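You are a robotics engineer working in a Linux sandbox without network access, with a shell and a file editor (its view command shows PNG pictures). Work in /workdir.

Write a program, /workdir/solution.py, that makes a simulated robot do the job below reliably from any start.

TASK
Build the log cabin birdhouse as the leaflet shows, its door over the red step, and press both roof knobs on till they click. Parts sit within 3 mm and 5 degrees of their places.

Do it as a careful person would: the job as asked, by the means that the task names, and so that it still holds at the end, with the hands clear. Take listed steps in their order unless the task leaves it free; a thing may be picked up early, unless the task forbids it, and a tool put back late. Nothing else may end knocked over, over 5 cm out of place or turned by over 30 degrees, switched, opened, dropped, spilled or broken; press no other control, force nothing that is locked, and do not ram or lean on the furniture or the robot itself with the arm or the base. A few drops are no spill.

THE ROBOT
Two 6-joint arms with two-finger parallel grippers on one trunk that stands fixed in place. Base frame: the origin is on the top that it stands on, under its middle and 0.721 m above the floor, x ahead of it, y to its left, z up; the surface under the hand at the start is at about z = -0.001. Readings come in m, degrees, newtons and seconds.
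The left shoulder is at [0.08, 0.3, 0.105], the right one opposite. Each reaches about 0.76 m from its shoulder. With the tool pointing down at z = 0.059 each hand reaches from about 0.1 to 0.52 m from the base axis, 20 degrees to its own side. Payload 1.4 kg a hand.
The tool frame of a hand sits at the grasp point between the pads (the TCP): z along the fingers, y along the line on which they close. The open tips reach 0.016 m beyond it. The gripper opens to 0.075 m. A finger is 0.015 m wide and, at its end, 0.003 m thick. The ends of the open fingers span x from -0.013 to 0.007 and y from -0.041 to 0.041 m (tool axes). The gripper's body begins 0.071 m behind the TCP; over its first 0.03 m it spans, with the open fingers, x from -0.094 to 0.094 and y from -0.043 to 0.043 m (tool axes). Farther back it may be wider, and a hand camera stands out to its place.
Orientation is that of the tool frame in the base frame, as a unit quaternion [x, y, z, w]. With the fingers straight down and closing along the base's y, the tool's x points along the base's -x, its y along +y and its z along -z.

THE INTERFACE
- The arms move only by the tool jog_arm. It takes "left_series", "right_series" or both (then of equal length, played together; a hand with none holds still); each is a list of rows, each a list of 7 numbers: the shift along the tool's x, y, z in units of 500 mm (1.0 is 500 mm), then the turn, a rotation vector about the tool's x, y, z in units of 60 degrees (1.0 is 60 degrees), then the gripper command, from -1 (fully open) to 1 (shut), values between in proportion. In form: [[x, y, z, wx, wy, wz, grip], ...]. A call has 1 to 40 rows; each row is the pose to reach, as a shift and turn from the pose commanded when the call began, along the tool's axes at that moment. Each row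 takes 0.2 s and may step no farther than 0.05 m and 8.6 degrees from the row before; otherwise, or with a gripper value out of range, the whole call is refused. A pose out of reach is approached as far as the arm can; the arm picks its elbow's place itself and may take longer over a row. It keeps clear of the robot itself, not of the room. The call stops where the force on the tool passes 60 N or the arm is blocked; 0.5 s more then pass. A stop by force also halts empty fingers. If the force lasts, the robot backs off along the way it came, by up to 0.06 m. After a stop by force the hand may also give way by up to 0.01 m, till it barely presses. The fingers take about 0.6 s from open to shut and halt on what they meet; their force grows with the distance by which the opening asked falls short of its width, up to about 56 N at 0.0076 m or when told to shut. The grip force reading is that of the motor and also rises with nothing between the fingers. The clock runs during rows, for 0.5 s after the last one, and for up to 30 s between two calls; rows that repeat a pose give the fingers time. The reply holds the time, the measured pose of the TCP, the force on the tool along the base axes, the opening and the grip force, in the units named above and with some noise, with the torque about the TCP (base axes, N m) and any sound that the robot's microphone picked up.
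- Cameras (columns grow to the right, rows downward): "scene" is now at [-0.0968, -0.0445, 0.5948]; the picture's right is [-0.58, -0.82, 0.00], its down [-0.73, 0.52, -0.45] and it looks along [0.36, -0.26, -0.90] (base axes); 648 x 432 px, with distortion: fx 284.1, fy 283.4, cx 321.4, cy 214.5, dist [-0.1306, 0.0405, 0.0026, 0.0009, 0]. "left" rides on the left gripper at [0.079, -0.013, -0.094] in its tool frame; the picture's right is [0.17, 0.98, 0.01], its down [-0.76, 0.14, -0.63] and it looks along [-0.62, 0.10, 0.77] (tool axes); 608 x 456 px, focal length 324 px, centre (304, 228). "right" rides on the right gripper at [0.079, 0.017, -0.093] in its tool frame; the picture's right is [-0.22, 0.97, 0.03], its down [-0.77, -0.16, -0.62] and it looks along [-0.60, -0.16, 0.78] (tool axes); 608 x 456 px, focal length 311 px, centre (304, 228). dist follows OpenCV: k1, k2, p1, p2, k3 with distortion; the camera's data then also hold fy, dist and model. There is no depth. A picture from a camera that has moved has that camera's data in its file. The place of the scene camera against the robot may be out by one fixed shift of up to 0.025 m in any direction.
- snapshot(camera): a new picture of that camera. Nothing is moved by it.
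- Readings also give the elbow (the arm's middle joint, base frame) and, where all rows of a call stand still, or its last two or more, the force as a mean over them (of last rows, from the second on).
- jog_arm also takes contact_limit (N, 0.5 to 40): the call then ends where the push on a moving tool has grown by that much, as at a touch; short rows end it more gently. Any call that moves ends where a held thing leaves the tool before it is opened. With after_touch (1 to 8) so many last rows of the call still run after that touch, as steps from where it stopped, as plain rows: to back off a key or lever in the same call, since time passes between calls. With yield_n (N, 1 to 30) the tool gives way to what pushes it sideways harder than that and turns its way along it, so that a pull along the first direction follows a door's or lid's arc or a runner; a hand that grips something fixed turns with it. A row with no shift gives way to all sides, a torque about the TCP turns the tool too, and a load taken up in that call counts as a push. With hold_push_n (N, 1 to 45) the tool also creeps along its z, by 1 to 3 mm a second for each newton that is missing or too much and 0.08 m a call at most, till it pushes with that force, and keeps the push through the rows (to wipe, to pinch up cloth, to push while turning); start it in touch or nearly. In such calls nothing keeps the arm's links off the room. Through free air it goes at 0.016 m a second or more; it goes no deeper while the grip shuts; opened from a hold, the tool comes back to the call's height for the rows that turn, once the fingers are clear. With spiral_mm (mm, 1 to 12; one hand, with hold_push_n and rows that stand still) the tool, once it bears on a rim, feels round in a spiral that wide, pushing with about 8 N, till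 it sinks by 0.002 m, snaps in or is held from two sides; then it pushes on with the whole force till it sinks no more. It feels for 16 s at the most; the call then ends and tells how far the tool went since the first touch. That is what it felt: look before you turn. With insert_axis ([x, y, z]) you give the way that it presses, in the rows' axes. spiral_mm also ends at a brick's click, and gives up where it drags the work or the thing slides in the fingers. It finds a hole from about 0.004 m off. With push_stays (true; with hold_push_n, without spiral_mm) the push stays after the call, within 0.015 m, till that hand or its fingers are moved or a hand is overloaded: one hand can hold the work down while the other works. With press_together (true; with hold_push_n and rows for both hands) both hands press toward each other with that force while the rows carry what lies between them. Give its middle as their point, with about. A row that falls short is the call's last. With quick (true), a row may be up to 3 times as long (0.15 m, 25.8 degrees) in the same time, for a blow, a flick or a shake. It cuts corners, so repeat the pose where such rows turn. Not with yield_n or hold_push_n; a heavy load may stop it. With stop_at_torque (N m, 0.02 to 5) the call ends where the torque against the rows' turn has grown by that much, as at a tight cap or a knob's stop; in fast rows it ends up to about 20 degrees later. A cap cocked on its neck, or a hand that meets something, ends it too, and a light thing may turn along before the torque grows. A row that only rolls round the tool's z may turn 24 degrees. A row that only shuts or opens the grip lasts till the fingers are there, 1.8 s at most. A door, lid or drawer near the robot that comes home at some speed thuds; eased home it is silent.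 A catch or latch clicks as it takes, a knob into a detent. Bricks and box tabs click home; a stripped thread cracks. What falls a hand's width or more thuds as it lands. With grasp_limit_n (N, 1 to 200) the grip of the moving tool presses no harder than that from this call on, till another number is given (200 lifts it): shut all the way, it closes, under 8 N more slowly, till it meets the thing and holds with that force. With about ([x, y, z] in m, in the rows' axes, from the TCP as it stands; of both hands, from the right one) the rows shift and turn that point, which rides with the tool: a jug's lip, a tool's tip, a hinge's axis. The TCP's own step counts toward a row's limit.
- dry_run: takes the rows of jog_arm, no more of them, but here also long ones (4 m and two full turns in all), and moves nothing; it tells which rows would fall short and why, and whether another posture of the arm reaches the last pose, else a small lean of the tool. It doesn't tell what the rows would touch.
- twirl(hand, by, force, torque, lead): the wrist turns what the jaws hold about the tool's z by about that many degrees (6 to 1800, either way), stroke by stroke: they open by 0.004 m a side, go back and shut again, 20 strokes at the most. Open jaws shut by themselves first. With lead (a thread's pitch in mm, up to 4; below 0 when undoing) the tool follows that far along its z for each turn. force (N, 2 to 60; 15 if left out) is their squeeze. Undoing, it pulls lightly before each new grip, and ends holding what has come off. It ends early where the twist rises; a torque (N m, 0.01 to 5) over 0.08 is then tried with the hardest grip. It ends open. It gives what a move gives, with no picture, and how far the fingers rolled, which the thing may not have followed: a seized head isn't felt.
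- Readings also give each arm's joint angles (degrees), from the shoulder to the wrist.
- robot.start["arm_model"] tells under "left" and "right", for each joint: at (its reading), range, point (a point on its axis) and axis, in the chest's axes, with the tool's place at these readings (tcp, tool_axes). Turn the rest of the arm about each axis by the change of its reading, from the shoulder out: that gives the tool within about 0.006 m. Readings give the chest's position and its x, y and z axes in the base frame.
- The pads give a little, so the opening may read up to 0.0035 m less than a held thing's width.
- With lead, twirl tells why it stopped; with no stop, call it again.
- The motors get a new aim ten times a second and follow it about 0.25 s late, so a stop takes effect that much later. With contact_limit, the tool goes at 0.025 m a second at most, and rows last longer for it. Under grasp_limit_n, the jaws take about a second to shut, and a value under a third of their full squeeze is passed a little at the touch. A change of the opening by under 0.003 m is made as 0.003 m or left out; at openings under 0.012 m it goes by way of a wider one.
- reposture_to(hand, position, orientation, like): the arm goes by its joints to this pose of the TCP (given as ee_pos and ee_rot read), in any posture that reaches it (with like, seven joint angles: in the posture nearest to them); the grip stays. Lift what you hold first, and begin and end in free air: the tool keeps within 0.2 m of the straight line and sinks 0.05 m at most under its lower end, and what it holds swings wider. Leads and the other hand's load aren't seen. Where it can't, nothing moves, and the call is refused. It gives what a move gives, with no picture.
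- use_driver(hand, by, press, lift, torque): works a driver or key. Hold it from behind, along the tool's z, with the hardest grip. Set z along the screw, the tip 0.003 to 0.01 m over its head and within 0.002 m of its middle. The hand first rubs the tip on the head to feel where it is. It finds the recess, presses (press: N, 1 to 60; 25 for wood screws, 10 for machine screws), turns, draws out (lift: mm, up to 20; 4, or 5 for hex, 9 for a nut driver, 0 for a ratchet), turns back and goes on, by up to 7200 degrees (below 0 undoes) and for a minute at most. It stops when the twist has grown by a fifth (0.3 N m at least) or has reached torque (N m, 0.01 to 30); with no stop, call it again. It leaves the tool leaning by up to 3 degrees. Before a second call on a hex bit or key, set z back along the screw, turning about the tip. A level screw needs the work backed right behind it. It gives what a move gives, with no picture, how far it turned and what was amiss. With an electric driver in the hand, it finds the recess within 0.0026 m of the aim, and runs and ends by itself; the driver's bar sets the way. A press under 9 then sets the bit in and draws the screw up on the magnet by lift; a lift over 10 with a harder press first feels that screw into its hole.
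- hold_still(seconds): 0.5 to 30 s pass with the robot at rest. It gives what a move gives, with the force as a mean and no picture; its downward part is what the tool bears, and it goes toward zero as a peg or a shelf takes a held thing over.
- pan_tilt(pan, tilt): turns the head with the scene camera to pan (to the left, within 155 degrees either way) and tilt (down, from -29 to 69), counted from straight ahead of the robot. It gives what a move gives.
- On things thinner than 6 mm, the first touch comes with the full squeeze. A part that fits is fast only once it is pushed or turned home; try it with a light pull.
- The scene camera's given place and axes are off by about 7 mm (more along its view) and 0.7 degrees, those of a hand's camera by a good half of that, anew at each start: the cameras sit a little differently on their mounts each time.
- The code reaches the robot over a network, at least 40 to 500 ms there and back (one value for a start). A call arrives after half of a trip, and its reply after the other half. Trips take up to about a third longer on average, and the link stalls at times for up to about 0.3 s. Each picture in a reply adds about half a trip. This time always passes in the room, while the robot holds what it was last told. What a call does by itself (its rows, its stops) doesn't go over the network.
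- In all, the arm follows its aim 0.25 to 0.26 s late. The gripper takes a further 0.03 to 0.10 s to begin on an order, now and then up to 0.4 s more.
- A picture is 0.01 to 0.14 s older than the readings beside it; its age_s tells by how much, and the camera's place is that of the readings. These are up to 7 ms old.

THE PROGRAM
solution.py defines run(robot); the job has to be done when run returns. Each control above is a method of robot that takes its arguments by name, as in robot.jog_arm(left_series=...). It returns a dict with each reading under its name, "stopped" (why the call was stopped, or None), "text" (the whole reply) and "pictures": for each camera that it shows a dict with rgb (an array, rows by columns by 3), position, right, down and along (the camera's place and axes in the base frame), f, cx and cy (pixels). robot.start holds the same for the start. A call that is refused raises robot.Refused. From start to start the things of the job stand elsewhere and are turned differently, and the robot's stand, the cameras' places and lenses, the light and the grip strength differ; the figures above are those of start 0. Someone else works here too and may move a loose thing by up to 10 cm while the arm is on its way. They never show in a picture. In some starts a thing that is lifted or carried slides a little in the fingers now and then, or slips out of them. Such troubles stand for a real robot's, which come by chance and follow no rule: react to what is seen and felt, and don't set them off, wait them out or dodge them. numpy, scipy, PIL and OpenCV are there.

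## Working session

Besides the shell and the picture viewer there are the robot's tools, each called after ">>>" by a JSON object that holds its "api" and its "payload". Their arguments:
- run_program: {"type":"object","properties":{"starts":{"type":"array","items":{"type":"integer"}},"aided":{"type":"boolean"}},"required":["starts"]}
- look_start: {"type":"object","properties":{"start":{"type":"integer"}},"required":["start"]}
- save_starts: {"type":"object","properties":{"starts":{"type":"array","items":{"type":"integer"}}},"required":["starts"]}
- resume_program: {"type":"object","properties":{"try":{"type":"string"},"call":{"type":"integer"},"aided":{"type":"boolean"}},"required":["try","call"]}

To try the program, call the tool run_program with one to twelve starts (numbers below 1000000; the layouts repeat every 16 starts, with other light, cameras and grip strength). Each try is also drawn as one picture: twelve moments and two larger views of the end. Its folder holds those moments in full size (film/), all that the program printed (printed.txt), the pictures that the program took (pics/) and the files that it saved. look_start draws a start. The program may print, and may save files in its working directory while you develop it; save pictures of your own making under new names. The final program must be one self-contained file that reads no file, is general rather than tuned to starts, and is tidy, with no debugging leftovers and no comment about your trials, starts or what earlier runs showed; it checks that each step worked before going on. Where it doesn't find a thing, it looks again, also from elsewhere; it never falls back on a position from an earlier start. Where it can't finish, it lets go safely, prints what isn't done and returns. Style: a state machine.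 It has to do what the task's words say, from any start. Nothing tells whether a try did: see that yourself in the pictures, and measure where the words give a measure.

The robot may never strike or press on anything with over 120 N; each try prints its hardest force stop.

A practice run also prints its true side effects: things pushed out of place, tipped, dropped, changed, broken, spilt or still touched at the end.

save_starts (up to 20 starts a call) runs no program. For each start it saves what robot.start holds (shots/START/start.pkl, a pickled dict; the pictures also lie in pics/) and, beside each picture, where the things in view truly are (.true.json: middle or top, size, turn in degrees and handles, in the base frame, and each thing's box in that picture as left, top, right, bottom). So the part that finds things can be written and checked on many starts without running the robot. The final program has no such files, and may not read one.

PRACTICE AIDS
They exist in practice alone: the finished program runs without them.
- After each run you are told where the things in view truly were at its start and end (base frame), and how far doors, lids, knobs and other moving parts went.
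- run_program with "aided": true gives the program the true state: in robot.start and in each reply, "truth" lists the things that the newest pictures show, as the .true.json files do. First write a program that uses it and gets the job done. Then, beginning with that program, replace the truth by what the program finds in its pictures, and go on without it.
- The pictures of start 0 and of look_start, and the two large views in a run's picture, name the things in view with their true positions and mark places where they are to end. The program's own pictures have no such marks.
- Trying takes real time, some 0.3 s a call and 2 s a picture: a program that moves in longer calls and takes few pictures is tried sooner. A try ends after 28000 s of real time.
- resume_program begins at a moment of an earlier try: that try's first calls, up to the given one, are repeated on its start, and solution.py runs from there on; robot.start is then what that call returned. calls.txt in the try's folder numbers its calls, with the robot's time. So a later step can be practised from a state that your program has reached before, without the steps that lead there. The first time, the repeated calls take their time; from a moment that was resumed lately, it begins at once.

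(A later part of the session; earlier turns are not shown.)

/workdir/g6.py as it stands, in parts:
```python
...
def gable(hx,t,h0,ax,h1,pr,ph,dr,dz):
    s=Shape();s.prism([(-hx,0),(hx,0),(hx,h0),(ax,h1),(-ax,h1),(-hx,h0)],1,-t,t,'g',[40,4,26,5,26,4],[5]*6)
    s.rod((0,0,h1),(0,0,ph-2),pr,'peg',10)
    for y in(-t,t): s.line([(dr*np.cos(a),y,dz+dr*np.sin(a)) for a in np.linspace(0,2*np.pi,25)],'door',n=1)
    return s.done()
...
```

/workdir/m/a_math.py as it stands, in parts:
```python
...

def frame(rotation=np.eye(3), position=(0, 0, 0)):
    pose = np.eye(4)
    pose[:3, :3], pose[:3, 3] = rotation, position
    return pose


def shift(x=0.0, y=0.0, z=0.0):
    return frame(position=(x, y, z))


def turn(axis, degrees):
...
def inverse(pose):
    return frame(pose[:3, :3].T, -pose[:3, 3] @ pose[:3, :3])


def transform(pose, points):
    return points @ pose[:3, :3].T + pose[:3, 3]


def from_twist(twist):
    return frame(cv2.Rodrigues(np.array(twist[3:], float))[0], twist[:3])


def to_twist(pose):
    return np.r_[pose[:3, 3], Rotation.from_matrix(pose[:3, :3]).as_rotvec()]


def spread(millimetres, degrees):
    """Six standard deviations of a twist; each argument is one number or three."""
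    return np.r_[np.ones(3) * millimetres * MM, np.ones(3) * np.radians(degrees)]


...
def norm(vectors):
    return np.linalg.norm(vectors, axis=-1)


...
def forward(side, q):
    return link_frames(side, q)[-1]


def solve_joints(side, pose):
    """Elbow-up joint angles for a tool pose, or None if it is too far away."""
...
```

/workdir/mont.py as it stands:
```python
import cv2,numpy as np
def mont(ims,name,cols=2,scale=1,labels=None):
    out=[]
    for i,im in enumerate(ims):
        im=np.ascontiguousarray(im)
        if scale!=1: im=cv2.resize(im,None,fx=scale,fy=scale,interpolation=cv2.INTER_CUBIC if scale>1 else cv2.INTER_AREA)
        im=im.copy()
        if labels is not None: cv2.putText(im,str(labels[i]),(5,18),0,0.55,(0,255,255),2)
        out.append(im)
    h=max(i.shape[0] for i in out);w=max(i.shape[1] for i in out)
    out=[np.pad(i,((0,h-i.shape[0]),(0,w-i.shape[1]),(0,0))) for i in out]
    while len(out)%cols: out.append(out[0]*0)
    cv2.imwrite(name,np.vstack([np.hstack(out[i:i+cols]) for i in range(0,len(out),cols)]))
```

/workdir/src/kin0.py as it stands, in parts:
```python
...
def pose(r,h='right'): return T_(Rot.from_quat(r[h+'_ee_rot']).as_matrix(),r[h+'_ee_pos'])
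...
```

View /workdir/v/a.png

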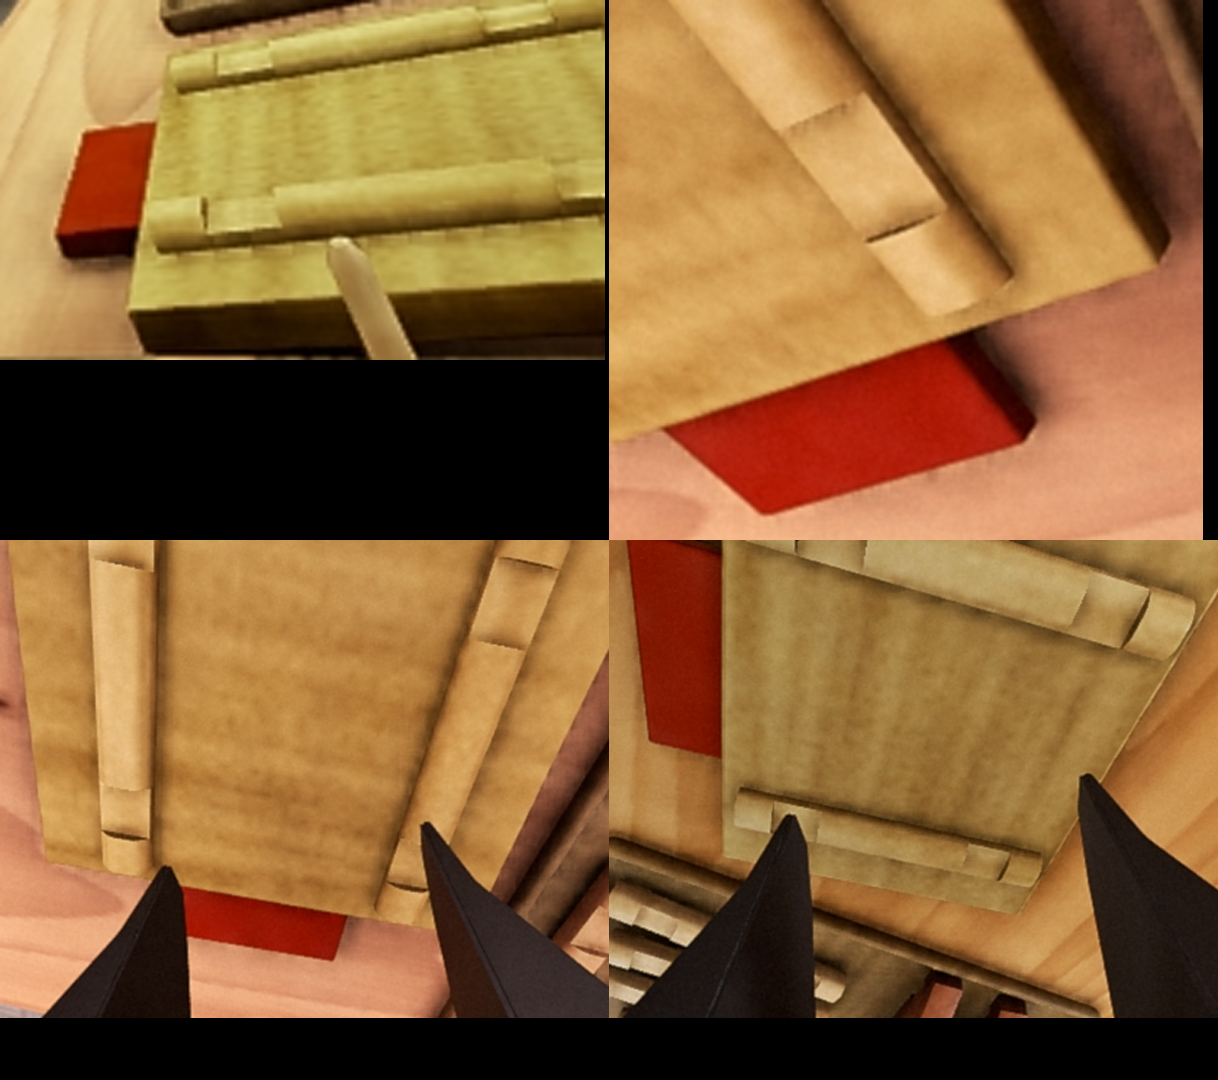

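```bash
cd /workdir && cat > m/b_shapes.py <<'E'


# ----------------------------------------------------------------------------------- shapes

RING = 24


def circle(radius, count=RING):
    angles = (np.arange(count) + 0.5) * 2 * np.pi / count
    return radius * np.c_[np.cos(angles), np.sin(angles)]


def placed(section, axis, level):
    """The corners of a flat figure, set at that level along an axis."""
    return np.insert(np.array(section, float), axis, level, axis=1)


def closed(corners):
    return np.vstack([corners, corners[:1]])


class Shape:
    """Edges and convex solids of a rigid thing: given in millimetres, kept in metres."""

    def __init__(self):
        self.points, self.directions = np.zeros((0, 3)), np.zeros((0, 3))
        self.rings, self.ring_axes = np.zeros((0, RING, 3)), np.zeros((0, 3))
        self.hulls, self.planes = [], []
        self.clouds = {}

    def edge(self, corners, step=3.0):
        corners = np.array(corners, float)
        legs = np.diff(corners, axis=0)
        ends = np.cumsum(norm(legs))
        count = max(1, round(ends[-1] / step))
        way = (np.arange(count) + 0.5) * ends[-1] / count
        leg = np.searchsorted(ends, way)
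        along = legs[leg] / norm(legs[leg])[:, None]
        self.points = np.vstack([self.points, (corners[leg + 1] - along * (ends[leg] - way)[:, None]) * MM])
        self.directions = np.vstack([self.directions, along])

    def solid(self, corners):
        hull = ConvexHull(np.array(corners, float) * MM)
        planes = hull.equations[np.unique(hull.equations.round(5), axis=0, return_index=True)[1]]
        self.hulls.append(hull)
        self.planes.append(planes + [0, 0, 0, 0.25 * MM])

    def block(self, low, high):
        self.solid(list(itertools.product(*zip(low, high))))

    def prism(self, section, axis, low, high, step=3.0):
        """A solid with sharp edges."""
        faces = placed(section, axis, low), placed(section, axis, high)
        self.solid(np.vstack(faces))
        for pair in zip(*faces):
            self.edge(pair, step)
        for face in faces:
            for pair in zip(face, closed(face)[1:]):
                self.edge(pair, step)

    def rod(self, section, axis, low, high, step=3.5):
        """A round solid, whose outline depends on the point of view."""
        self.solid(np.vstack([placed(section, axis, low), placed(section, axis, high)]))
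        count = max(1, round((high - low) / step))
        levels = low + (np.arange(count) + 0.5) * (high - low) / count
        self.rings = np.vstack([self.rings, [placed(section, axis, level) * MM for level in levels]])
        self.ring_axes = np.vstack([self.ring_axes, np.tile(np.eye(3)[axis], (count, 1))])

    def include(self, other, pose):
        self.points = np.vstack([self.points, transform(pose, other.points)])
        self.directions = np.vstack([self.directions, other.directions @ pose[:3, :3].T])
        self.rings = np.vstack([self.rings, transform(pose, other.rings)])
        self.ring_axes = np.vstack([self.ring_axes, other.ring_axes @ pose[:3, :3].T])
        for hull in other.hulls:
            self.solid(transform(pose, hull.points) / MM)

    def edges(self, eye):
        """Points and directions of the edges and outlines as seen from the eye."""
        rays, axes = self.rings - eye, self.ring_axes[:, None]
        rays -= axes * (rays * axes).sum(2, keepdims=True)
        middle = rays.mean(1, keepdims=True)
        angles = np.arctan2((rays * np.cross(axes, middle)).sum(2), (rays * middle).sum(2))
        rows = np.arange(len(rays))
        outlines = [self.rings[rows, angles.argmin(1)], self.rings[rows, angles.argmax(1)]]
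        return np.vstack([self.points, *outlines]), np.vstack([self.directions, self.ring_axes, self.ring_axes])

    def hides(self, points, eye):
        hidden = np.zeros(len(points), bool)
        for planes in self.planes:
            at_point, at_eye = points @ planes[:, :3].T + planes[:, 3], planes[:, :3] @ eye + planes[:, 3]
            open_ = np.flatnonzero(~((at_point > 0) & (at_eye > 0)).any(1) & ~hidden)
            at_point = at_point[open_]
            crossing = at_point / (at_point - at_eye + 1e-12)
            hidden[open_] = np.where(at_point > 0, crossing, 0).max(1) < np.where(at_eye > 0, crossing, 1).min(1)
        return hidden

    def cloud(self, spacing):
        """Points all over the surface, about so far apart."""
        if spacing not in self.clouds:
            points = []
            for hull in self.hulls:
                for a, b, c in hull.points[hull.simplices]:
                    n, m = (int(norm(v) / spacing * 1.5) + 2 for v in (b - a, c - a))
                    u, v = np.meshgrid(np.linspace(0, 1, n), np.linspace(0, 1, m))
                    inside = u + v <= 1 + 1e-9
                    points += [a + np.outer(u[inside], b - a) + np.outer(v[inside], c - a),
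                               np.linspace(b, c, max(n, m))]
            points = np.vstack(points)
            self.clouds[spacing] = points[np.unique((points / spacing).round(), axis=0, return_index=True)[1]]
        return self.clouds[spacing]


def log_shape(half, notch, bottom=-10.0, r=10.65, side=10.0, top=10.0, flat=5.0, gap=10.5):
    """Origin in the middle, x along the log; the notches face up and down."""
    shape = Shape()
    full = np.clip(circle(r), [-side, max(bottom, -top)], [side, top])
    thin = np.clip(full, [-side, -flat], [side, flat])
    width = np.sqrt(r ** 2 - flat ** 2)
    cuts = [-half, -notch - gap, -notch + gap, notch - gap, notch + gap, half]
    for i in range(5):
        shape.rod(thin if i % 2 else full, X, cuts[i], cuts[i + 1])
    for x in (-half, half):
        shape.edge(closed(placed(full, X, x)), 2)
    for up in (1, -1) if bottom < -flat else (1,):
        arch = np.vstack([(width, flat), full[full[:, 1] > flat], (-width, flat)]) * [1, up]
        for x in cuts[1:5]:
            shape.edge(placed(arch, X, x), 2)
            shape.edge(placed(arch[[0, -1]], X, x), 2)
        for start, y in itertools.product((1, 3), (-width, width)):
            shape.edge([(cuts[start], y, up * flat), (cuts[start + 1], y, up * flat)], 3.5)
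    return shape


def floor_shape(px=95, py=80, pz=15, sx=40, sy=112, sz=7, lx=58, lz=15, half=72, notch=45, **log):
    """Origin on the table under the plate's middle; the red step lies toward -y."""
    shape = Shape()
    shape.prism([(-px, -py), (px, -py), (px, py), (-px, py)], Z, 0, pz, 4.5)
    shape.prism([(-sx, -sy), (sx, -sy), (sx, -py), (-sx, -py)], Z, 0, sz, 4.5)
    for x in (-lx, lx):
        shape.include(log_shape(half, notch, pz - lz, **log), shift(x * MM, 0, lz * MM) @ turn(Z, 90))
    return shape


def gable_shape(hx=85, t=10, h0=16, ax=8, h1=68, pr=3.2, ph=96, tip=1.5, cone=3, nd=5):
    """Origin in the middle of the underside, x along the gable."""
    shape = Shape()
    wall = [(hx, h0), (ax, h1), (-ax, h1), (-hx, h0)]
    feet = [(-hx, -68.5), (-47.5, 47.5), (68.5, hx)]
    shape.solid(np.vstack([placed(wall + [(-hx, nd), (hx, nd)], Y, y) for y in (-t, t)]))
    for left, right in feet:
        shape.block((left, -t, 0), (right, t, nd + 1))
    underside = [corner for a, b in feet for corner in ((a, nd), (a, 0), (b, 0), (b, nd))][1:-1]
    faces = [placed(wall + underside, Y, y) for y in (-t, t)]
    for pair in zip(*faces):
        shape.edge(pair, 2.5)
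    for face in faces:
        for pair in zip(face, closed(face)[1:]):
            shape.edge(pair, 3.5)
    shape.rod(circle(pr), Z, h1, ph - cone, 2)
    shape.rod(circle((pr + tip) / 2), Z, ph - cone, ph, 3)
    return shape


def door_shape(dr=13, dz=32, t=10):
    """The rim of the door on both faces of a gable."""
    shape = Shape()
    for y in (-t, t):
        shape.edge(closed(placed(circle(dr) + [0, dz], Y, y)), 3)
    return shape


def roof_shape(bl=74, bw=9, bh=22, hx=45, hr=4.5, pl=74, iz=12, uz=20, ey=98, ez=73, fy=94.5, fz=79):
    """Origin in the middle of the ridge's top, x along the ridge."""
    shape = Shape()
    shape.prism([(-bw, -bh), (bw, -bh), (bw, 0), (-bw, 0)], X, -bl, bl, 2.5)
    for side in (-1, 1):
        shape.prism([(side * bw, -iz), (side * ey, -ez), (side * fy, -fz), (side * bw, -uz)], X, -pl, pl, 6)
        shape.edge(closed(placed(circle(hr) + [side * hx, 0], Z, 0)), 1.2)
    return shape


def knob_shape(r=9, h=20, r2=6, h2=16):
    """Origin in the middle of the underside, where the hole is."""
    shape = Shape()
    shape.rod(circle(r), Z, 0, h2, 1.5)
    shape.solid(np.vstack([placed(circle(r), Z, h2), placed(circle(r2), Z, h)]))
    for radius, z in ((r, 0), (r, h2), (r2, h)):
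        shape.edge(closed(placed(circle(radius), Z, z)), 2)
    return shape


FINGER_SECTIONS = [(14.7, -5, 5.7, 2.1), (9.6, -11, 6.6, 2.6), (-13.4, -28, 7, 6.4), (-43.4, -48, 9, 16.7)]


def finger_shape(sections=FINGER_SECTIONS):
    """One finger in the tool's axes, with its pad on y = 0; sections are z, x from, x to, thickness."""
    shape = Shape()
    rims = [np.array([(back, 0, z), (front, 0, z), (front, thick, z), (back, 0.6 * thick, z)])
            for z, back, front, thick in sections]
    shape.edge(rims[0][:3], 2)
    for near, far in zip(rims, rims[1:]):
        shape.solid(np.vstack([near, far]))
        for pair in zip(near[:3], far[:3]):
            shape.edge(pair, 2)
    shape.solid([(x, y, z) for z, back in ((-43, -48), (-60, -90), (-71, -90))
                 for x in (back, 10) for y in (0, 17 if z > -50 else 26)])
    return shape


def hand_shape(opening, finger):
    """Both fingers at that opening (m) and the gripper's body."""
    shape = Shape()
    for side in (-1, 1):
        shape.include(finger, shift(y=side * opening / 2) @ np.diag([1, side, 1, 1]))
    shape.block((-90, -45, -85), (6, 45, -66))
    shape.block((-78, -34, -200), (-10, 34, -85))
    return shape
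E
cat > m/c_vision.py <<'E'


# ----------------------------------------------------------------------------------- vision

CONTRAST = np.array([[1 / 3, 1.5, 0], [1 / 3, -1.5, 1], [1 / 3, 0, -1]], np.float32)
BINS = 12


def camera_pose(data):
    u, _, vt = np.linalg.svd(np.array([data["right"], data["down"], data["along"]]).T)
    return frame(u @ vt, data["position"])


class Picture:
    """A picture without distortion, with the means to measure edges in it."""

    def __init__(self, data):
        self.rgb, self.focal = data["rgb"], data["f"]
        self.centre = np.array([data["cx"], data["cy"]]) - 0.5
        self.blind = np.zeros(self.rgb.shape[:2], bool)
        if np.any(data.get("dist", 0)):
            self.straighten(data)
        self.size = np.array(self.blind.shape[::-1])
        self.smooth = cv2.GaussianBlur(self.rgb.astype(np.float32), (0, 0), 0.7)
        self.maps = {}

    def straighten(self, data):
        lens = np.array([[self.focal, 0, self.centre[0]], [0, data["fy"], self.centre[1]], [0, 0, 1]])
        size = (1.4 * np.array(self.rgb.shape[1::-1])).astype(int)
        self.focal, self.centre = 1.25 * self.focal, size / 2
        plain = np.array([[self.focal, 0, self.centre[0]], [0, self.focal, self.centre[1]], [0, 0, 1]])
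        maps = cv2.initUndistortRectifyMap(lens, np.array(data["dist"], float), None, plain,
                                           tuple(size), cv2.CV_32FC1)
        self.blind = cv2.remap(np.ones(self.rgb.shape[:2], np.uint8), *maps, cv2.INTER_NEAREST) == 0
        self.rgb = cv2.remap(self.rgb, *maps, cv2.INTER_CUBIC, borderMode=cv2.BORDER_REPLICATE)

    def project(self, points):
        return points[..., :2] / np.maximum(points[..., 2:], 1e-3) * self.focal + self.centre

    def rays(self, pixels):
        return np.insert((pixels - self.centre) / self.focal, 2, 1, axis=-1)

    def contains(self, pixels):
        inside = ((pixels > 3) & (pixels < self.size - 4)).all(-1)
        column, row = np.moveaxis(np.where(inside[..., None], pixels, 0).astype(int), -1, 0)
        return inside & ~self.blind[row, column]

    def colours(self, pixels):
        pixels = pixels.astype(np.float32)
        return cv2.remap(self.smooth, pixels[..., 0], pixels[..., 1], cv2.INTER_LINEAR,
                         borderMode=cv2.BORDER_REPLICATE)

    def edges_across(self, pixels, normals, reach):
        """Offsets (px) and strengths of the four clearest edges along each normal."""
        steps = np.arange(-reach - 2, reach + 2.1, 0.5)
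        line = pixels[:, None] + steps[:, None] * normals[:, None]
        along = (normals[:, ::-1] * [1, -1])[:, None]
        profile = sum(self.colours(line + k * along) for k in (-1.5, 0, 1.5)) / 3
        slope = (profile[:, 3:] - profile[:, :-3]) / (profile.mean(1, keepdims=True) + 25)
        strength = norm(slope @ CONTRAST) / 1.5
        before, peak, after = strength[:, :-2], strength[:, 1:-1], strength[:, 2:]
        offsets = steps[2:-3] + 0.25 + 0.25 * (before - after) / np.minimum(before - 2 * peak + after, -1e-9)
        peak = np.where((peak > before) & (peak >= after), peak, 0)
        best = np.argsort(-peak, 1)[:, :4]
        return np.take_along_axis(offsets, best, 1).clip(-99, 99), np.take_along_axis(peak, best, 1)

    def edge_score(self, pixels, normals, slack):
        """For each pixel: how clear an edge with that normal lies within slack pixels (0 to 1)."""
        if slack not in self.maps:
            self.maps[slack] = self.edge_maps(slack)
        direction = np.round(np.arctan2(normals[..., 1], normals[..., 0]) / np.pi * BINS).astype(int) % BINS
        spot = np.clip(pixels + 1.5, 0, self.size + 1).astype(int)
        return self.maps[slack][direction, spot[..., 1], spot[..., 0]]

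    def edge_maps(self, slack):
        channels = cv2.GaussianBlur(np.log(self.smooth + 25) @ CONTRAST, (0, 0), 0.5)
        gx, gy = (cv2.Sobel(channels, cv2.CV_32F, *order) / 8 for order in ((1, 0), (0, 1)))
        a, b = (gx * gx - gy * gy).sum(2), 2 * (gx * gy).sum(2)
        direction, power = np.arctan2(b, a) / 2, np.hypot(a, b)
        clarity = power / (power + 0.02 ** 2 + (1.2 * cv2.blur(np.sqrt(power), (9, 9))) ** 2)
        maps = []
        for k in range(BINS):
            layer = clarity * np.square(np.square(np.square(np.cos(direction - np.float32(k * np.pi / BINS)))))
            layer = cv2.blur(cv2.dilate(layer, np.ones((2 * slack + 1,) * 2)), (slack + 1 | 1,) * 2)
            layer[self.blind] = 0.2
            maps.append(np.pad(layer, 1, constant_values=0.2))
        return np.array(maps)


class Outline:
    """The edge points of a shape that a camera can see; poses are relative to the camera."""

    def __init__(self, picture, shape, pose, screens=()):
        self.picture = picture
        points, directions = shape.edges(inverse(pose)[:3, 3])
        seen = transform(pose, points)
        keep = np.flatnonzero((seen[:, 2] > 0.02) & picture.contains(picture.project(seen)))
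        for screen, screen_pose in [(shape, pose), *screens]:
            back = inverse(screen_pose)
            keep = keep[~screen.hides(transform(back, seen[keep]), back[:3, 3])]
        pixels = picture.project(seen[keep])
        along = picture.project(seen[keep] + 1e-4 * directions[keep] @ pose[:3, :3].T) - pixels
        broadside = norm(along) * seen[keep, 2] / picture.focal > 0.25e-4
        self.index, self.pixels, along = keep[broadside], pixels[broadside], along[broadside]
        self.points = points[self.index]
        self.normals = along[:, ::-1] * [-1, 1] / norm(along)[:, None]

    def __len__(self):
        return len(self.points)

    def jacobian(self, pose):
        """How far each point moves along its normal (px) for a twist of the pose."""
        seen = transform(pose, self.points)
        pull = np.c_[self.normals, -(self.normals * seen[:, :2]).sum(1) / seen[:, 2]]
        pull = pull * self.picture.focal / seen[:, 2:] @ pose[:3, :3]
        return np.c_[pull, np.cross(self.points, pull)]


class Fit:
    """Moves a shape from a first pose onto the edges in a picture, held by a prior.

    Leaves the pose, the share of its edge points that were found (score), and the information
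    matrix and gradient of the picture alone.
    """

    STAGES = ((9, 4.0), (6, 2.2), (4, 1.3), (3, 0.8))
    FEWEST_POINTS = 12

    def __init__(self, picture, shape, pose, prior_pose, covariance, screens=(), reach=9):
        self.pose, self.score, self.count = pose, 0.0, 0
        prior, back = np.linalg.inv(covariance), inverse(prior_pose)
        for stage_reach, blur in self.STAGES:
            if stage_reach > max(reach, 4):
                continue
            self.outline = outline = Outline(picture, shape, self.pose, screens)
            if len(outline) < self.FEWEST_POINTS:
                return
            offsets, strengths = picture.edges_across(outline.pixels, outline.normals, stage_reach)
            clarity = strengths ** 2 / (strengths ** 2 + 0.03 ** 2)
            for _ in range(5):
                moved = picture.project(transform(self.pose, outline.points)) - outline.pixels
                errors = offsets - (moved * outline.normals).sum(1, keepdims=True)
                shares = clarity * np.exp(-errors ** 2 / (2 * blur ** 2))
                total = shares.sum(1)
                self.errors, self.weights = (shares * errors).sum(1) / (total + 1e-9), total / (total + 0.15)
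                jacobian = outline.jacobian(self.pose)
                weighted = jacobian.T * self.weights / (2 * blur) ** 2
                self.information, gradient = weighted @ jacobian, weighted @ self.errors
                step = np.linalg.solve(self.information + prior, gradient - prior @ to_twist(back @ self.pose))
                self.pose, self.gradient = self.pose @ from_twist(step), gradient - self.information @ step
        self.score, self.count = self.weights.mean(), len(outline)


def locate(picture, shape, pose, covariance, screens=()):
    """The best fit of a shape among the poses that the covariance allows."""
    outline = Outline(picture, shape, pose, screens)
    starts, reach = [pose], 4
    if len(outline) >= Fit.FEWEST_POINTS:
        few = slice(None, None, 1 + len(outline) // 160)
        points, pixels, normals = outline.points[few], outline.pixels[few], outline.normals[few]
        root = np.linalg.cholesky(covariance)
        moves = np.array([picture.project(transform(pose @ from_twist(0.01 * column), points)) - pixels
                          for column in root.T]).reshape(6, -1) / 0.01
        modes, sizes, _ = np.linalg.svd(moves / np.sqrt(len(points)), full_matrices=False)
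        reach = 4 * sizes[0]
        if sizes[0] > 1.5:
            pitch = 2
            while np.prod(2 * (2.8 * sizes // pitch) + 1) > 20000:
                pitch += 1
            axes = [np.arange(-n, n + 1) * pitch / size for n, size in zip(2.8 * sizes // pitch, sizes)]
            grid = np.stack(np.meshgrid(*axes), -1).reshape(-1, 6)
            grid = grid[norm(grid) < 3.6]
            tried = (grid @ modes.T @ moves).astype(np.float32).reshape(len(grid), -1, 2) + pixels
            scores = picture.edge_score(tried, normals, pitch // 2).mean(1) - 0.003 * norm(grid) ** 2
            starts, reach = [], 2 * pitch + 2
            while len(starts) < 4 and scores.max() > 0:
                best = grid[scores.argmax()]
                starts.append(pose @ from_twist(root @ modes @ best))
                scores[norm((grid - best) * sizes) < 1.8 * pitch] = 0
    fits = [Fit(picture, shape, start, pose, covariance, screens, reach) for start in starts or [pose]]
    prior = np.linalg.inv(covariance)

    def merit(fit):
        away = to_twist(inverse(pose) @ fit.pose)
        return fit.score - 0.004 * away @ prior @ away

    return max(fits, key=merit)
E
cat > dv.py <<'E'
# dev helpers
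import pickle,glob,time,json,os,sys
from mont import *
for f in sorted(glob.glob('/workdir/m/[a-g]_*.py')): exec(compile(open(f).read(),f,'exec'))
np.set_printoptions(precision=2,suppress=True,linewidth=170)
U=np.r_[[1000]*3,[57.2958]*3]
def draw(pic,items,scale=2,screens=(),gamma=1):
    im=cv2.resize(np.ascontiguousarray(pic.rgb[:,:,::-1]),None,fx=scale,fy=scale,interpolation=cv2.INTER_CUBIC)
    if gamma!=1: im=(255*(im/255.)**gamma).astype(np.uint8)
    for k,(sh,T) in enumerate(items):
        o=Outline(pic,sh,T,[it for j,it in enumerate(items) if j!=k]+list(screens))
        for p in (o.pixels+.5)*scale-.5: cv2.circle(im,(int(p[0]*16),int(p[1]*16)),12,[(0,255,0),(255,255,0),(255,0,255)][k%3],-1,cv2.LINE_AA,4)
    return im
def crop(im,pic,sh,T,scale=2,m=15):
    p=(pic.project(transform(T,sh.points))*scale);lo=np.maximum(p.min(0)-m,0).astype(int);hi=(p.max(0)+m).astype(int)
    return im[lo[1]:hi[1],lo[0]:hi[0]]
def rpose(r,h='right'): return frame(Rotation.from_quat(r[h+'_ee_rot']).as_matrix(),r[h+'_ee_pos'])
def shape_fit(mk,G,free,views,iters=4,reach=4,damp=0.3,gain=1.3):
    """views: dicts pic,T,cov,screens"""
    for it in range(iters):
        sh=mk(**G);shs=[]
        for p in free:
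            for e in(0.004,-0.004):
                s=mk(**{**G,p:G[p]+e})
                if len(s.points)==len(sh.points) and len(s.rings)==len(sh.rings): break
            shs.append((s,e))
        A=np.eye(len(free))*damp;b=np.zeros(len(free));sc=[]
        for v in views:
            f=Fit(v['pic'],sh,v['T'],v.get('T0',v['T']),v['cov'],v.get('screens',()),reach);v['T']=f.pose;v['fit']=f
            if not f.count: continue
            o=f.outline;e=inverse(f.pose)[:3,3];P=sh.edges(e)[0][o.index];J=o.jacobian(f.pose)
            K=np.array([((s.edges(e)[0][o.index]-P)*J[:,:3]).sum(1)/h for s,h in shs]).T;K[np.abs(K)>20]=0;W=f.weights
            Hi=np.linalg.inv((J.T*W)@J+2.56*np.linalg.inv(v['cov']));K=K-J@Hi@((J.T*W)@K)
            A+=(K.T*W)@K;b+=(K.T*W)@f.errors;sc.append(f.score)
        d=np.clip(np.linalg.solve(A,b)*gain,-1,1)
        for p,x in zip(free,d):G[p]=round(float(G[p]+x),2)
    print(round(np.mean(sc),3),{k:G[k] for k in free},'sd',np.sqrt(np.diag(np.linalg.inv(A))))
    return G
def defaults(f):
    import inspect
    return {k:p.default for k,p in inspect.signature(f).parameters.items() if p.default is not inspect._empty}
def cov(mm,deg): return np.diag(spread(np.array(mm),np.array(deg))**2)
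E
cat > h3.py <<'E'
exec(open('dv.py').read())
V=pickle.load(open('v/floorviews2.pkl','rb'))
Ls={s:pickle.load(open(f'runs/006_start{s}/log.pkl','rb')) for s in(0,2)}
fing=finger_shape();views=[]
for Tc,T,s,n,H,sc in V:
    if n>=32 or sc<0.72: continue
    l=Ls[s][n];d=l[2]['pictures']['right'];pic=Picture(d)
    big=finger_shape([(z+(6 if z>14 else 0),a-6,b+6,t+12) for z,a,b,t in FINGER_SECTIONS])
    views.append(dict(pic=pic,T=T@shift(z=-0.003),cov=cov(5,3),screens=[(hand_shape(0.075-0.012,big),inverse(camera_pose(d))@rpose(l[1]))]))
print(len(views));views=views[::2]
G={**defaults(floor_shape),**defaults(log_shape)};G.pop('bottom')
t=time.time()
for v in views: v['T']=locate(v['pic'],floor_shape(**G),v['T'],cov(1.5,0.3),v['screens']).pose
print(time.time()-t)
shape_fit(floor_shape,G,['pz','sz','sx','sy','lz'],views,4,6)
shape_fit(floor_shape,G,['py','pz','sz','sx','sy','lx','lz','half','notch','r','side','top','flat','gap'],views,5)
sh=floor_shape(**G)
mont([crop(draw(v['pic'],[(sh,v['T'])],2,v['screens']),v['pic'],sh,v['T'])[:600,:700] for v in (views[1],views[-3])],'v/a.png',2)
E
python h3.py
```

```text
52
2.810028076171875
0.807 {'pz': 12.41, 'sz': 7.89, 'sx': 39.74, 'sy': 111.97, 'lz': 12.87} sd [0.11 0.14 0.05 0.09 0.11]
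0.816 {'py': 79.92, 'pz': 12.49, 'sz': 8.02, 'sx': 39.77, 'sy': 111.97, 'lx': 58.24, 'lz': 13.57, 'half': 71.97, 'notch': 45.18, 'r': 10.44, 'side': 9.61, 'top': 9.16, 'flat': 4.27, 'gap': 10.57} sd [0.03 0.11 0.14 0.05 0.1  0.02 0.13 0.03 0.02 0.04 0.02 0.1  0.09 0.01]
```

View /workdir/v/a.png

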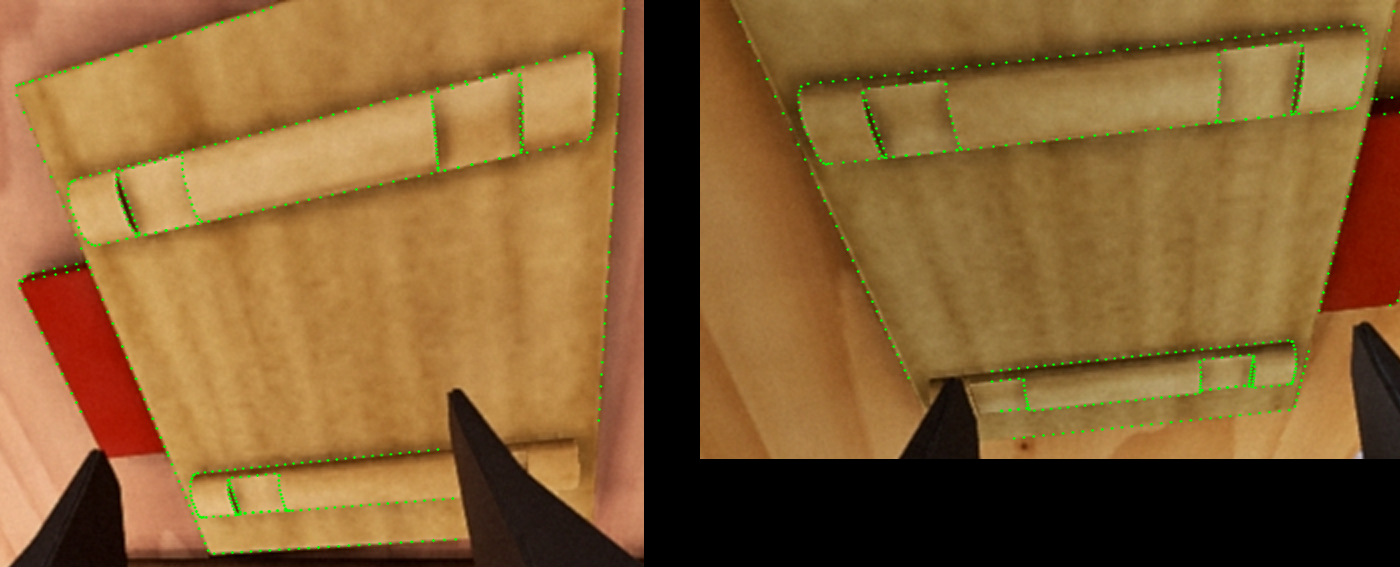

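```bash
cd /workdir && cat > h4.py <<'E'
exec(open('dv.py').read())
A=pickle.load(open('runs/004_start0/log.pkl','rb'));B={l[0]:l for l in pickle.load(open('runs/008_start0/log.pkl','rb'))}
th=json.load(open('shots/0/pics/000_scene.true.json'))['things']
fing=finger_shape();big=finger_shape([(z+(4 if z>14 else 0),a-3,b+3,t+6) for z,a,b,t in FINGER_SECTIONS])
OFF=np.array([-0.04,-0.46,1.17,-1.88,-0.45,-0.2]);CAM=from_twist(np.r_[4.61e-3,.34e-3,-5.6e-3,np.radians([-.25,.36,.07])])
def rview(r,d):
    C=inverse(rpose(r))@camera_pose(d);q=solve_joints('right',rpose(r));Tt=forward('right',q+OFF);Tc=Tt@C@CAM
    return Picture(d),Tc,[(hand_shape(max(r['right_grip_width']-0.005,0),big),inverse(Tc)@Tt)]
RV=[rview(l[1],l[2]['pictures']['right']) for l in A]+[rview(B[t][1],B[t][3]['pictures']['right']) for t in('log pre','log at','gable pre','gable at','roof pre','roof at')]
def collect(name,sh,dz,idx,minn,yaw=0,ms=0.6):
    out=[]
    for i in idx:
        pic,Tc,scr=RV[i]
        for t in th:
            if name not in t['name']: continue
            T=inverse(Tc)@shift(*t['centre'])@shift(z=dz)@turn(Z,t['yaw']+yaw)
            if T[2,3]>0.3: continue
            f=locate(pic,sh,T,cov([2,2,1.5],[.5,.5,1]),scr)
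            if f.count>minn and f.score>ms: out.append(dict(pic=pic,T=f.pose,T0=f.pose,cov=cov([3,3,1.5],[.7,.7,2]),screens=scr,i=i,sc=f.score))
    print(name,[(v['i'],round(float(v['sc']),2)) for v in out]);return out
if __name__=='__main__':
    print([(t['name'],t['centre'],t['yaw']) for t in th if 'log' not in t['name']])
    G={**defaults(log_shape),'half':72,'notch':45,'r':10.35,'side':9.65,'top':9.65}
    v=collect('short log',log_shape(**G),0.0005,[2,3,14,15,16],100)
    for _ in range(2):shape_fit(log_shape,G,['half','r','side','top','flat','gap'],v,4)
    G={**G,'half':85,'notch':58}
    v2=collect('long log',log_shape(**G),0.0005,[9,10,11,12,18,19],100)
    for _ in range(2):shape_fit(log_shape,G,['half','r','side','top','flat','gap'],v2,4)
E
python h4.py
```

```text
[('birdhouse floor', [0.267, -0.264, 0.012], 87.0), ('door gable', [0.261, -0.028, 0.053], -98.0), ('plain gable', [0.185, -0.024, 0.053], -102.0), ('birdhouse roof', [0.036, -0.574, 0.044], -99.0)]
short log [(2, 0.81), (2, 0.79), (2, 0.81), (2, 0.82), (2, 0.8), (2, 0.79), (3, 0.8), (3, 0.81), (3, 0.82), (3, 0.76), (3, 0.68)]
0.808 {'half': 71.89, 'r': 10.68, 'side': 9.94, 'top': 9.49, 'flat': 4.74, 'gap': 10.52} sd [0.08 0.03 0.04 0.15 0.07 0.04]
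0.809 {'half': 71.9, 'r': 10.68, 'side': 9.94, 'top': 9.46, 'flat': 4.73, 'gap': 10.53} sd [0.08 0.03 0.04 0.15 0.07 0.04]
long log [(9, 0.76), (9, 0.83), (9, 0.83), (9, 0.84), (9, 0.84), (9, 0.84), (10, 0.84), (10, 0.84), (10, 0.82), (10, 0.82), (10, 0.84), (10, 0.83), (11, 0.77), (11, 0.82), (11, 0.84), (11, 0.84), (12, 0.84), (12, 0.83), (12, 0.83)]
0.831 {'half': 84.7, 'r': 10.82, 'side': 9.88, 'top': 9.88, 'flat': 5.01, 'gap': 10.52} sd [0.06 0.03 0.03 0.12 0.08 0.03]
0.831 {'half': 84.7, 'r': 10.82, 'side': 9.88, 'top': 9.88, 'flat': 5.01, 'gap': 10.52} sd [0.06 0.03 0.03 0.12 0.08 0.03]
```

```bash
cd /workdir && cat > h5.py <<'E'
__name__='x';exec(open('h4.py').read())
print(len(A));sh=log_shape(72,45,r=10.7,side=9.9,top=9.7,flat=4.9)
ims=[]
for i in(len(A),len(A)+1):
    pic,Tc,scr=RV[i];it=[]
    for t in th:
        if 'short' in t['name']:
            T=inverse(Tc)@shift(*t['centre'])@turn(Z,t['yaw']);f=locate(pic,sh,T,cov([2,2,1.5],[.5,.5,1]),scr);print(f.count,f.score,to_twist(inverse(T)@f.pose)*U);it.append((sh,T))
    ims.append(draw(pic,it,1,scr))
mont(ims,'v/a.png')
E
python h5.py
```

```text
17
219 0.8161079361775128 [ 2.08  0.2   2.8  -0.07  0.17  0.7 ]
205 0.7989873382722128 [ 1.77  1.04  2.45  0.05 -0.12  0.39]
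193 0.8391009457206599 [1.41 1.26 2.91 0.17 0.16 0.66]
60 0.8515549676486119 [ 1.62  2.19  1.84  0.01 -0.08  0.35]
0 0.0 [0. 0. 0. 0. 0. 0.]
0 0.0 [0. 0. 0. 0. 0. 0.]
223 0.8166167387532213 [1.42 0.79 3.09 0.11 0.21 0.79]
192 0.8166794467231844 [ 0.85  1.51  3.23 -0.08  0.1   0.47]
177 0.81556702118571 [0.5  1.5  3.43 0.02 0.24 0.82]
0 0.0 [0. 0. 0. 0. 0. 0.]
0 0.0 [0. 0. 0. 0. 0. 0.]
0 0.0 [0. 0. 0. 0. 0. 0.]
```

View /workdir/v/a.png

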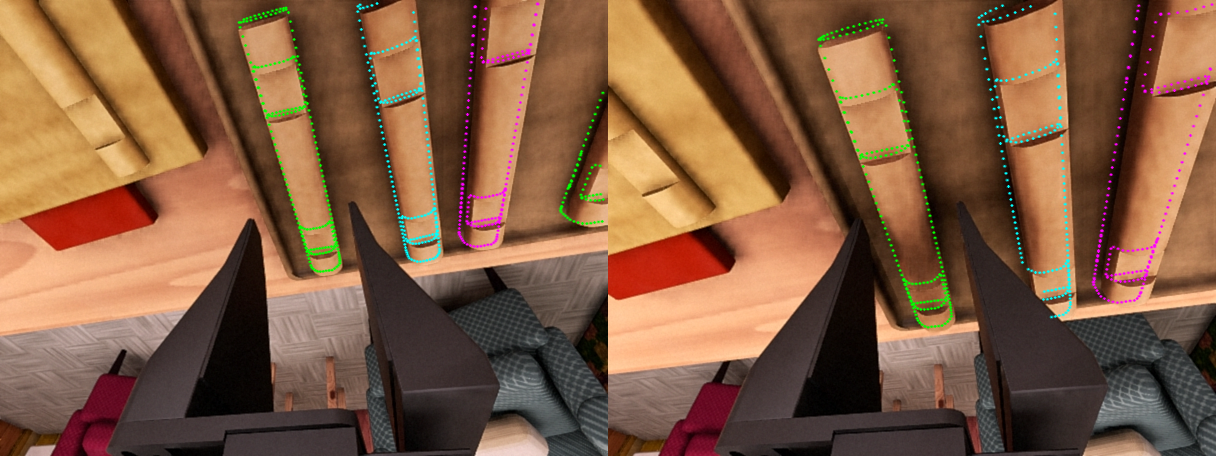

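```bash
cd /workdir && cat > h5.py <<'E'
__name__='x';exec(open('h4.py').read())
G={**defaults(log_shape),'half':72,'notch':45,'r':10.7,'side':9.9,'top':9.7}
v=collect('short log',log_shape(**G),0.003,[2,3,17,18],100)
shape_fit(log_shape,G,['half','r','side','top','flat','gap'],v,6)
def lview(tag,Tin,sh,c=cov(12,4)):
    r=B[tag][1];d=B[tag][2]['pictures']['left'];pic=Picture(d);Tc=camera_pose(d)
    Tt=forward('right',solve_joints('right',rpose(r))+OFF)
    scr=[(hand_shape(0.070,big),inverse(Tc)@rpose(r,'left'))]
    f=locate(pic,sh,inverse(Tc)@Tt@Tin,c,scr)
    scr2=scr+[(hand_shape(0.019,big),f.pose@inverse(Tin))]
    f=locate(pic,sh,f.pose,cov(3,1.5),scr2);print(tag,f.score,f.count)
    return dict(pic=pic,T=f.pose,T0=f.pose,cov=cov(5,3),screens=scr2)
def gd(dr=13,dz=32,**k):
    s=gable_shape(**k);s.include(door_shape(dr,dz,k.get('t',10)),np.eye(4));return s
Gg={**defaults(gable_shape),'dr':13,'dz':32}
vg=collect('door gable',gd(**Gg),-0.045,[4,5,6,19,20],100)
vg+=[lview(t,TOOL_DOWN@shift(z=-0.060),gd(**Gg)) for t in('gable side','gable end')]
for _ in range(2):shape_fit(gd,Gg,['t','h0','ax','h1','pr','ph','tip','nd','dr','dz'],vg,4,6)
Gr=defaults(roof_shape)
vr=collect('roof',roof_shape(**Gr),0.042,[10,11,12,21,22],100,90,0.4)
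vr+=[lview(t,TOOL_DOWN@shift(z=-0.008),roof_shape(**Gr)) for t in('roof side','roof end')]
for _ in range(3):shape_fit(roof_shape,Gr,['bl','bw','bh','hr','pl','iz','uz','ey','ez','fy','fz'],vr,4,6)
cr=lambda v,sh:crop(draw(v['pic'],[(sh,v['T'])],2,v['screens'],0.8),v['pic'],sh,v['T'])[:420,:760]
mont([cr(v,gd(**Gg)) for v in (vg[0],vg[-2])]+[cr(v,roof_shape(**Gr)) for v in (vr[1],vr[-3],vr[-2],vr[-1])],'v/a.png',2)
pickle.dump([(v['T']) for v in vr],open('v/vr.pkl','wb'))
E
python h5.py
```

```text
short log [(2, 0.85), (2, 0.81), (2, 0.84), (2, 0.84), (2, 0.83), (2, 0.81), (3, 0.84), (3, 0.83), (3, 0.82), (3, 0.77), (3, 0.68), (17, 0.81), (17, 0.81), (17, 0.84), (18, 0.82), (18, 0.82), (18, 0.82)]
0.813 {'half': 71.82, 'r': 10.73, 'side': 9.86, 'top': 9.47, 'flat': 4.89, 'gap': 10.53} sd [0.06 0.03 0.03 0.08 0.05 0.02]
door gable [(4, 0.78), (5, 0.79), (6, 0.7), (19, 0.81), (20, 0.8)]
gable side 0.7720883622822293 212
gable end 0.8360356143301385 148
0.809 {'t': 9.85, 'h0': 14.74, 'ax': 8.48, 'h1': 64.56, 'pr': 3.11, 'ph': 96.07, 'tip': 3.07, 'nd': 4.87, 'dr': 13.72, 'dz': 30.83} sd [0.05 0.18 0.11 0.29 0.05 1.83 0.31 0.13 0.12 0.21]
0.832 {'t': 9.92, 'h0': 13.71, 'ax': 9.03, 'h1': 62.95, 'pr': 3.11, 'ph': 96.32, 'tip': 2.51, 'nd': 4.8, 'dr': 13.93, 'dz': 30.91} sd [0.05 0.17 0.11 0.26 0.05 1.82 0.31 0.13 0.11 0.2 ]
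roof [(10, 0.83), (11, 0.77), (12, 0.72), (21, 0.8), (22, 0.74)]
roof side 0.7274593902863333 169
roof end 0.7224459940616812 194
0.797 {'bl': 73.92, 'bw': 9.15, 'bh': 21.98, 'hr': 4.17, 'pl': 74.43, 'iz': 13.7, 'uz': 21.28, 'ey': 98.97, 'ez': 72.79, 'fy': 97.31, 'fz': 79.18} sd [0.11 0.03 0.23 0.04 0.12 0.15 0.23 0.18 0.19 0.21 0.21]
0.801 {'bl': 73.97, 'bw': 9.15, 'bh': 21.83, 'hr': 4.17, 'pl': 74.59, 'iz': 14.86, 'uz': 21.19, 'ey': 98.93, 'ez': 72.57, 'fy': 97.35, 'fz': 78.93} sd [0.11 0.03 0.23 0.04 0.12 0.14 0.23 0.18 0.19 0.21 0.2 ]
0.802 {'bl': 73.98, 'bw': 9.15, 'bh': 21.85, 'hr': 4.17, 'pl': 74.62, 'iz': 14.9, 'uz': 21.2, 'ey': 98.97, 'ez': 72.61, 'fy': 97.38, 'fz': 78.98} sd [0.11 0.03 0.23 0.04 0.12 0.14 0.23 0.18 0.19 0.21 0.2 ]
```

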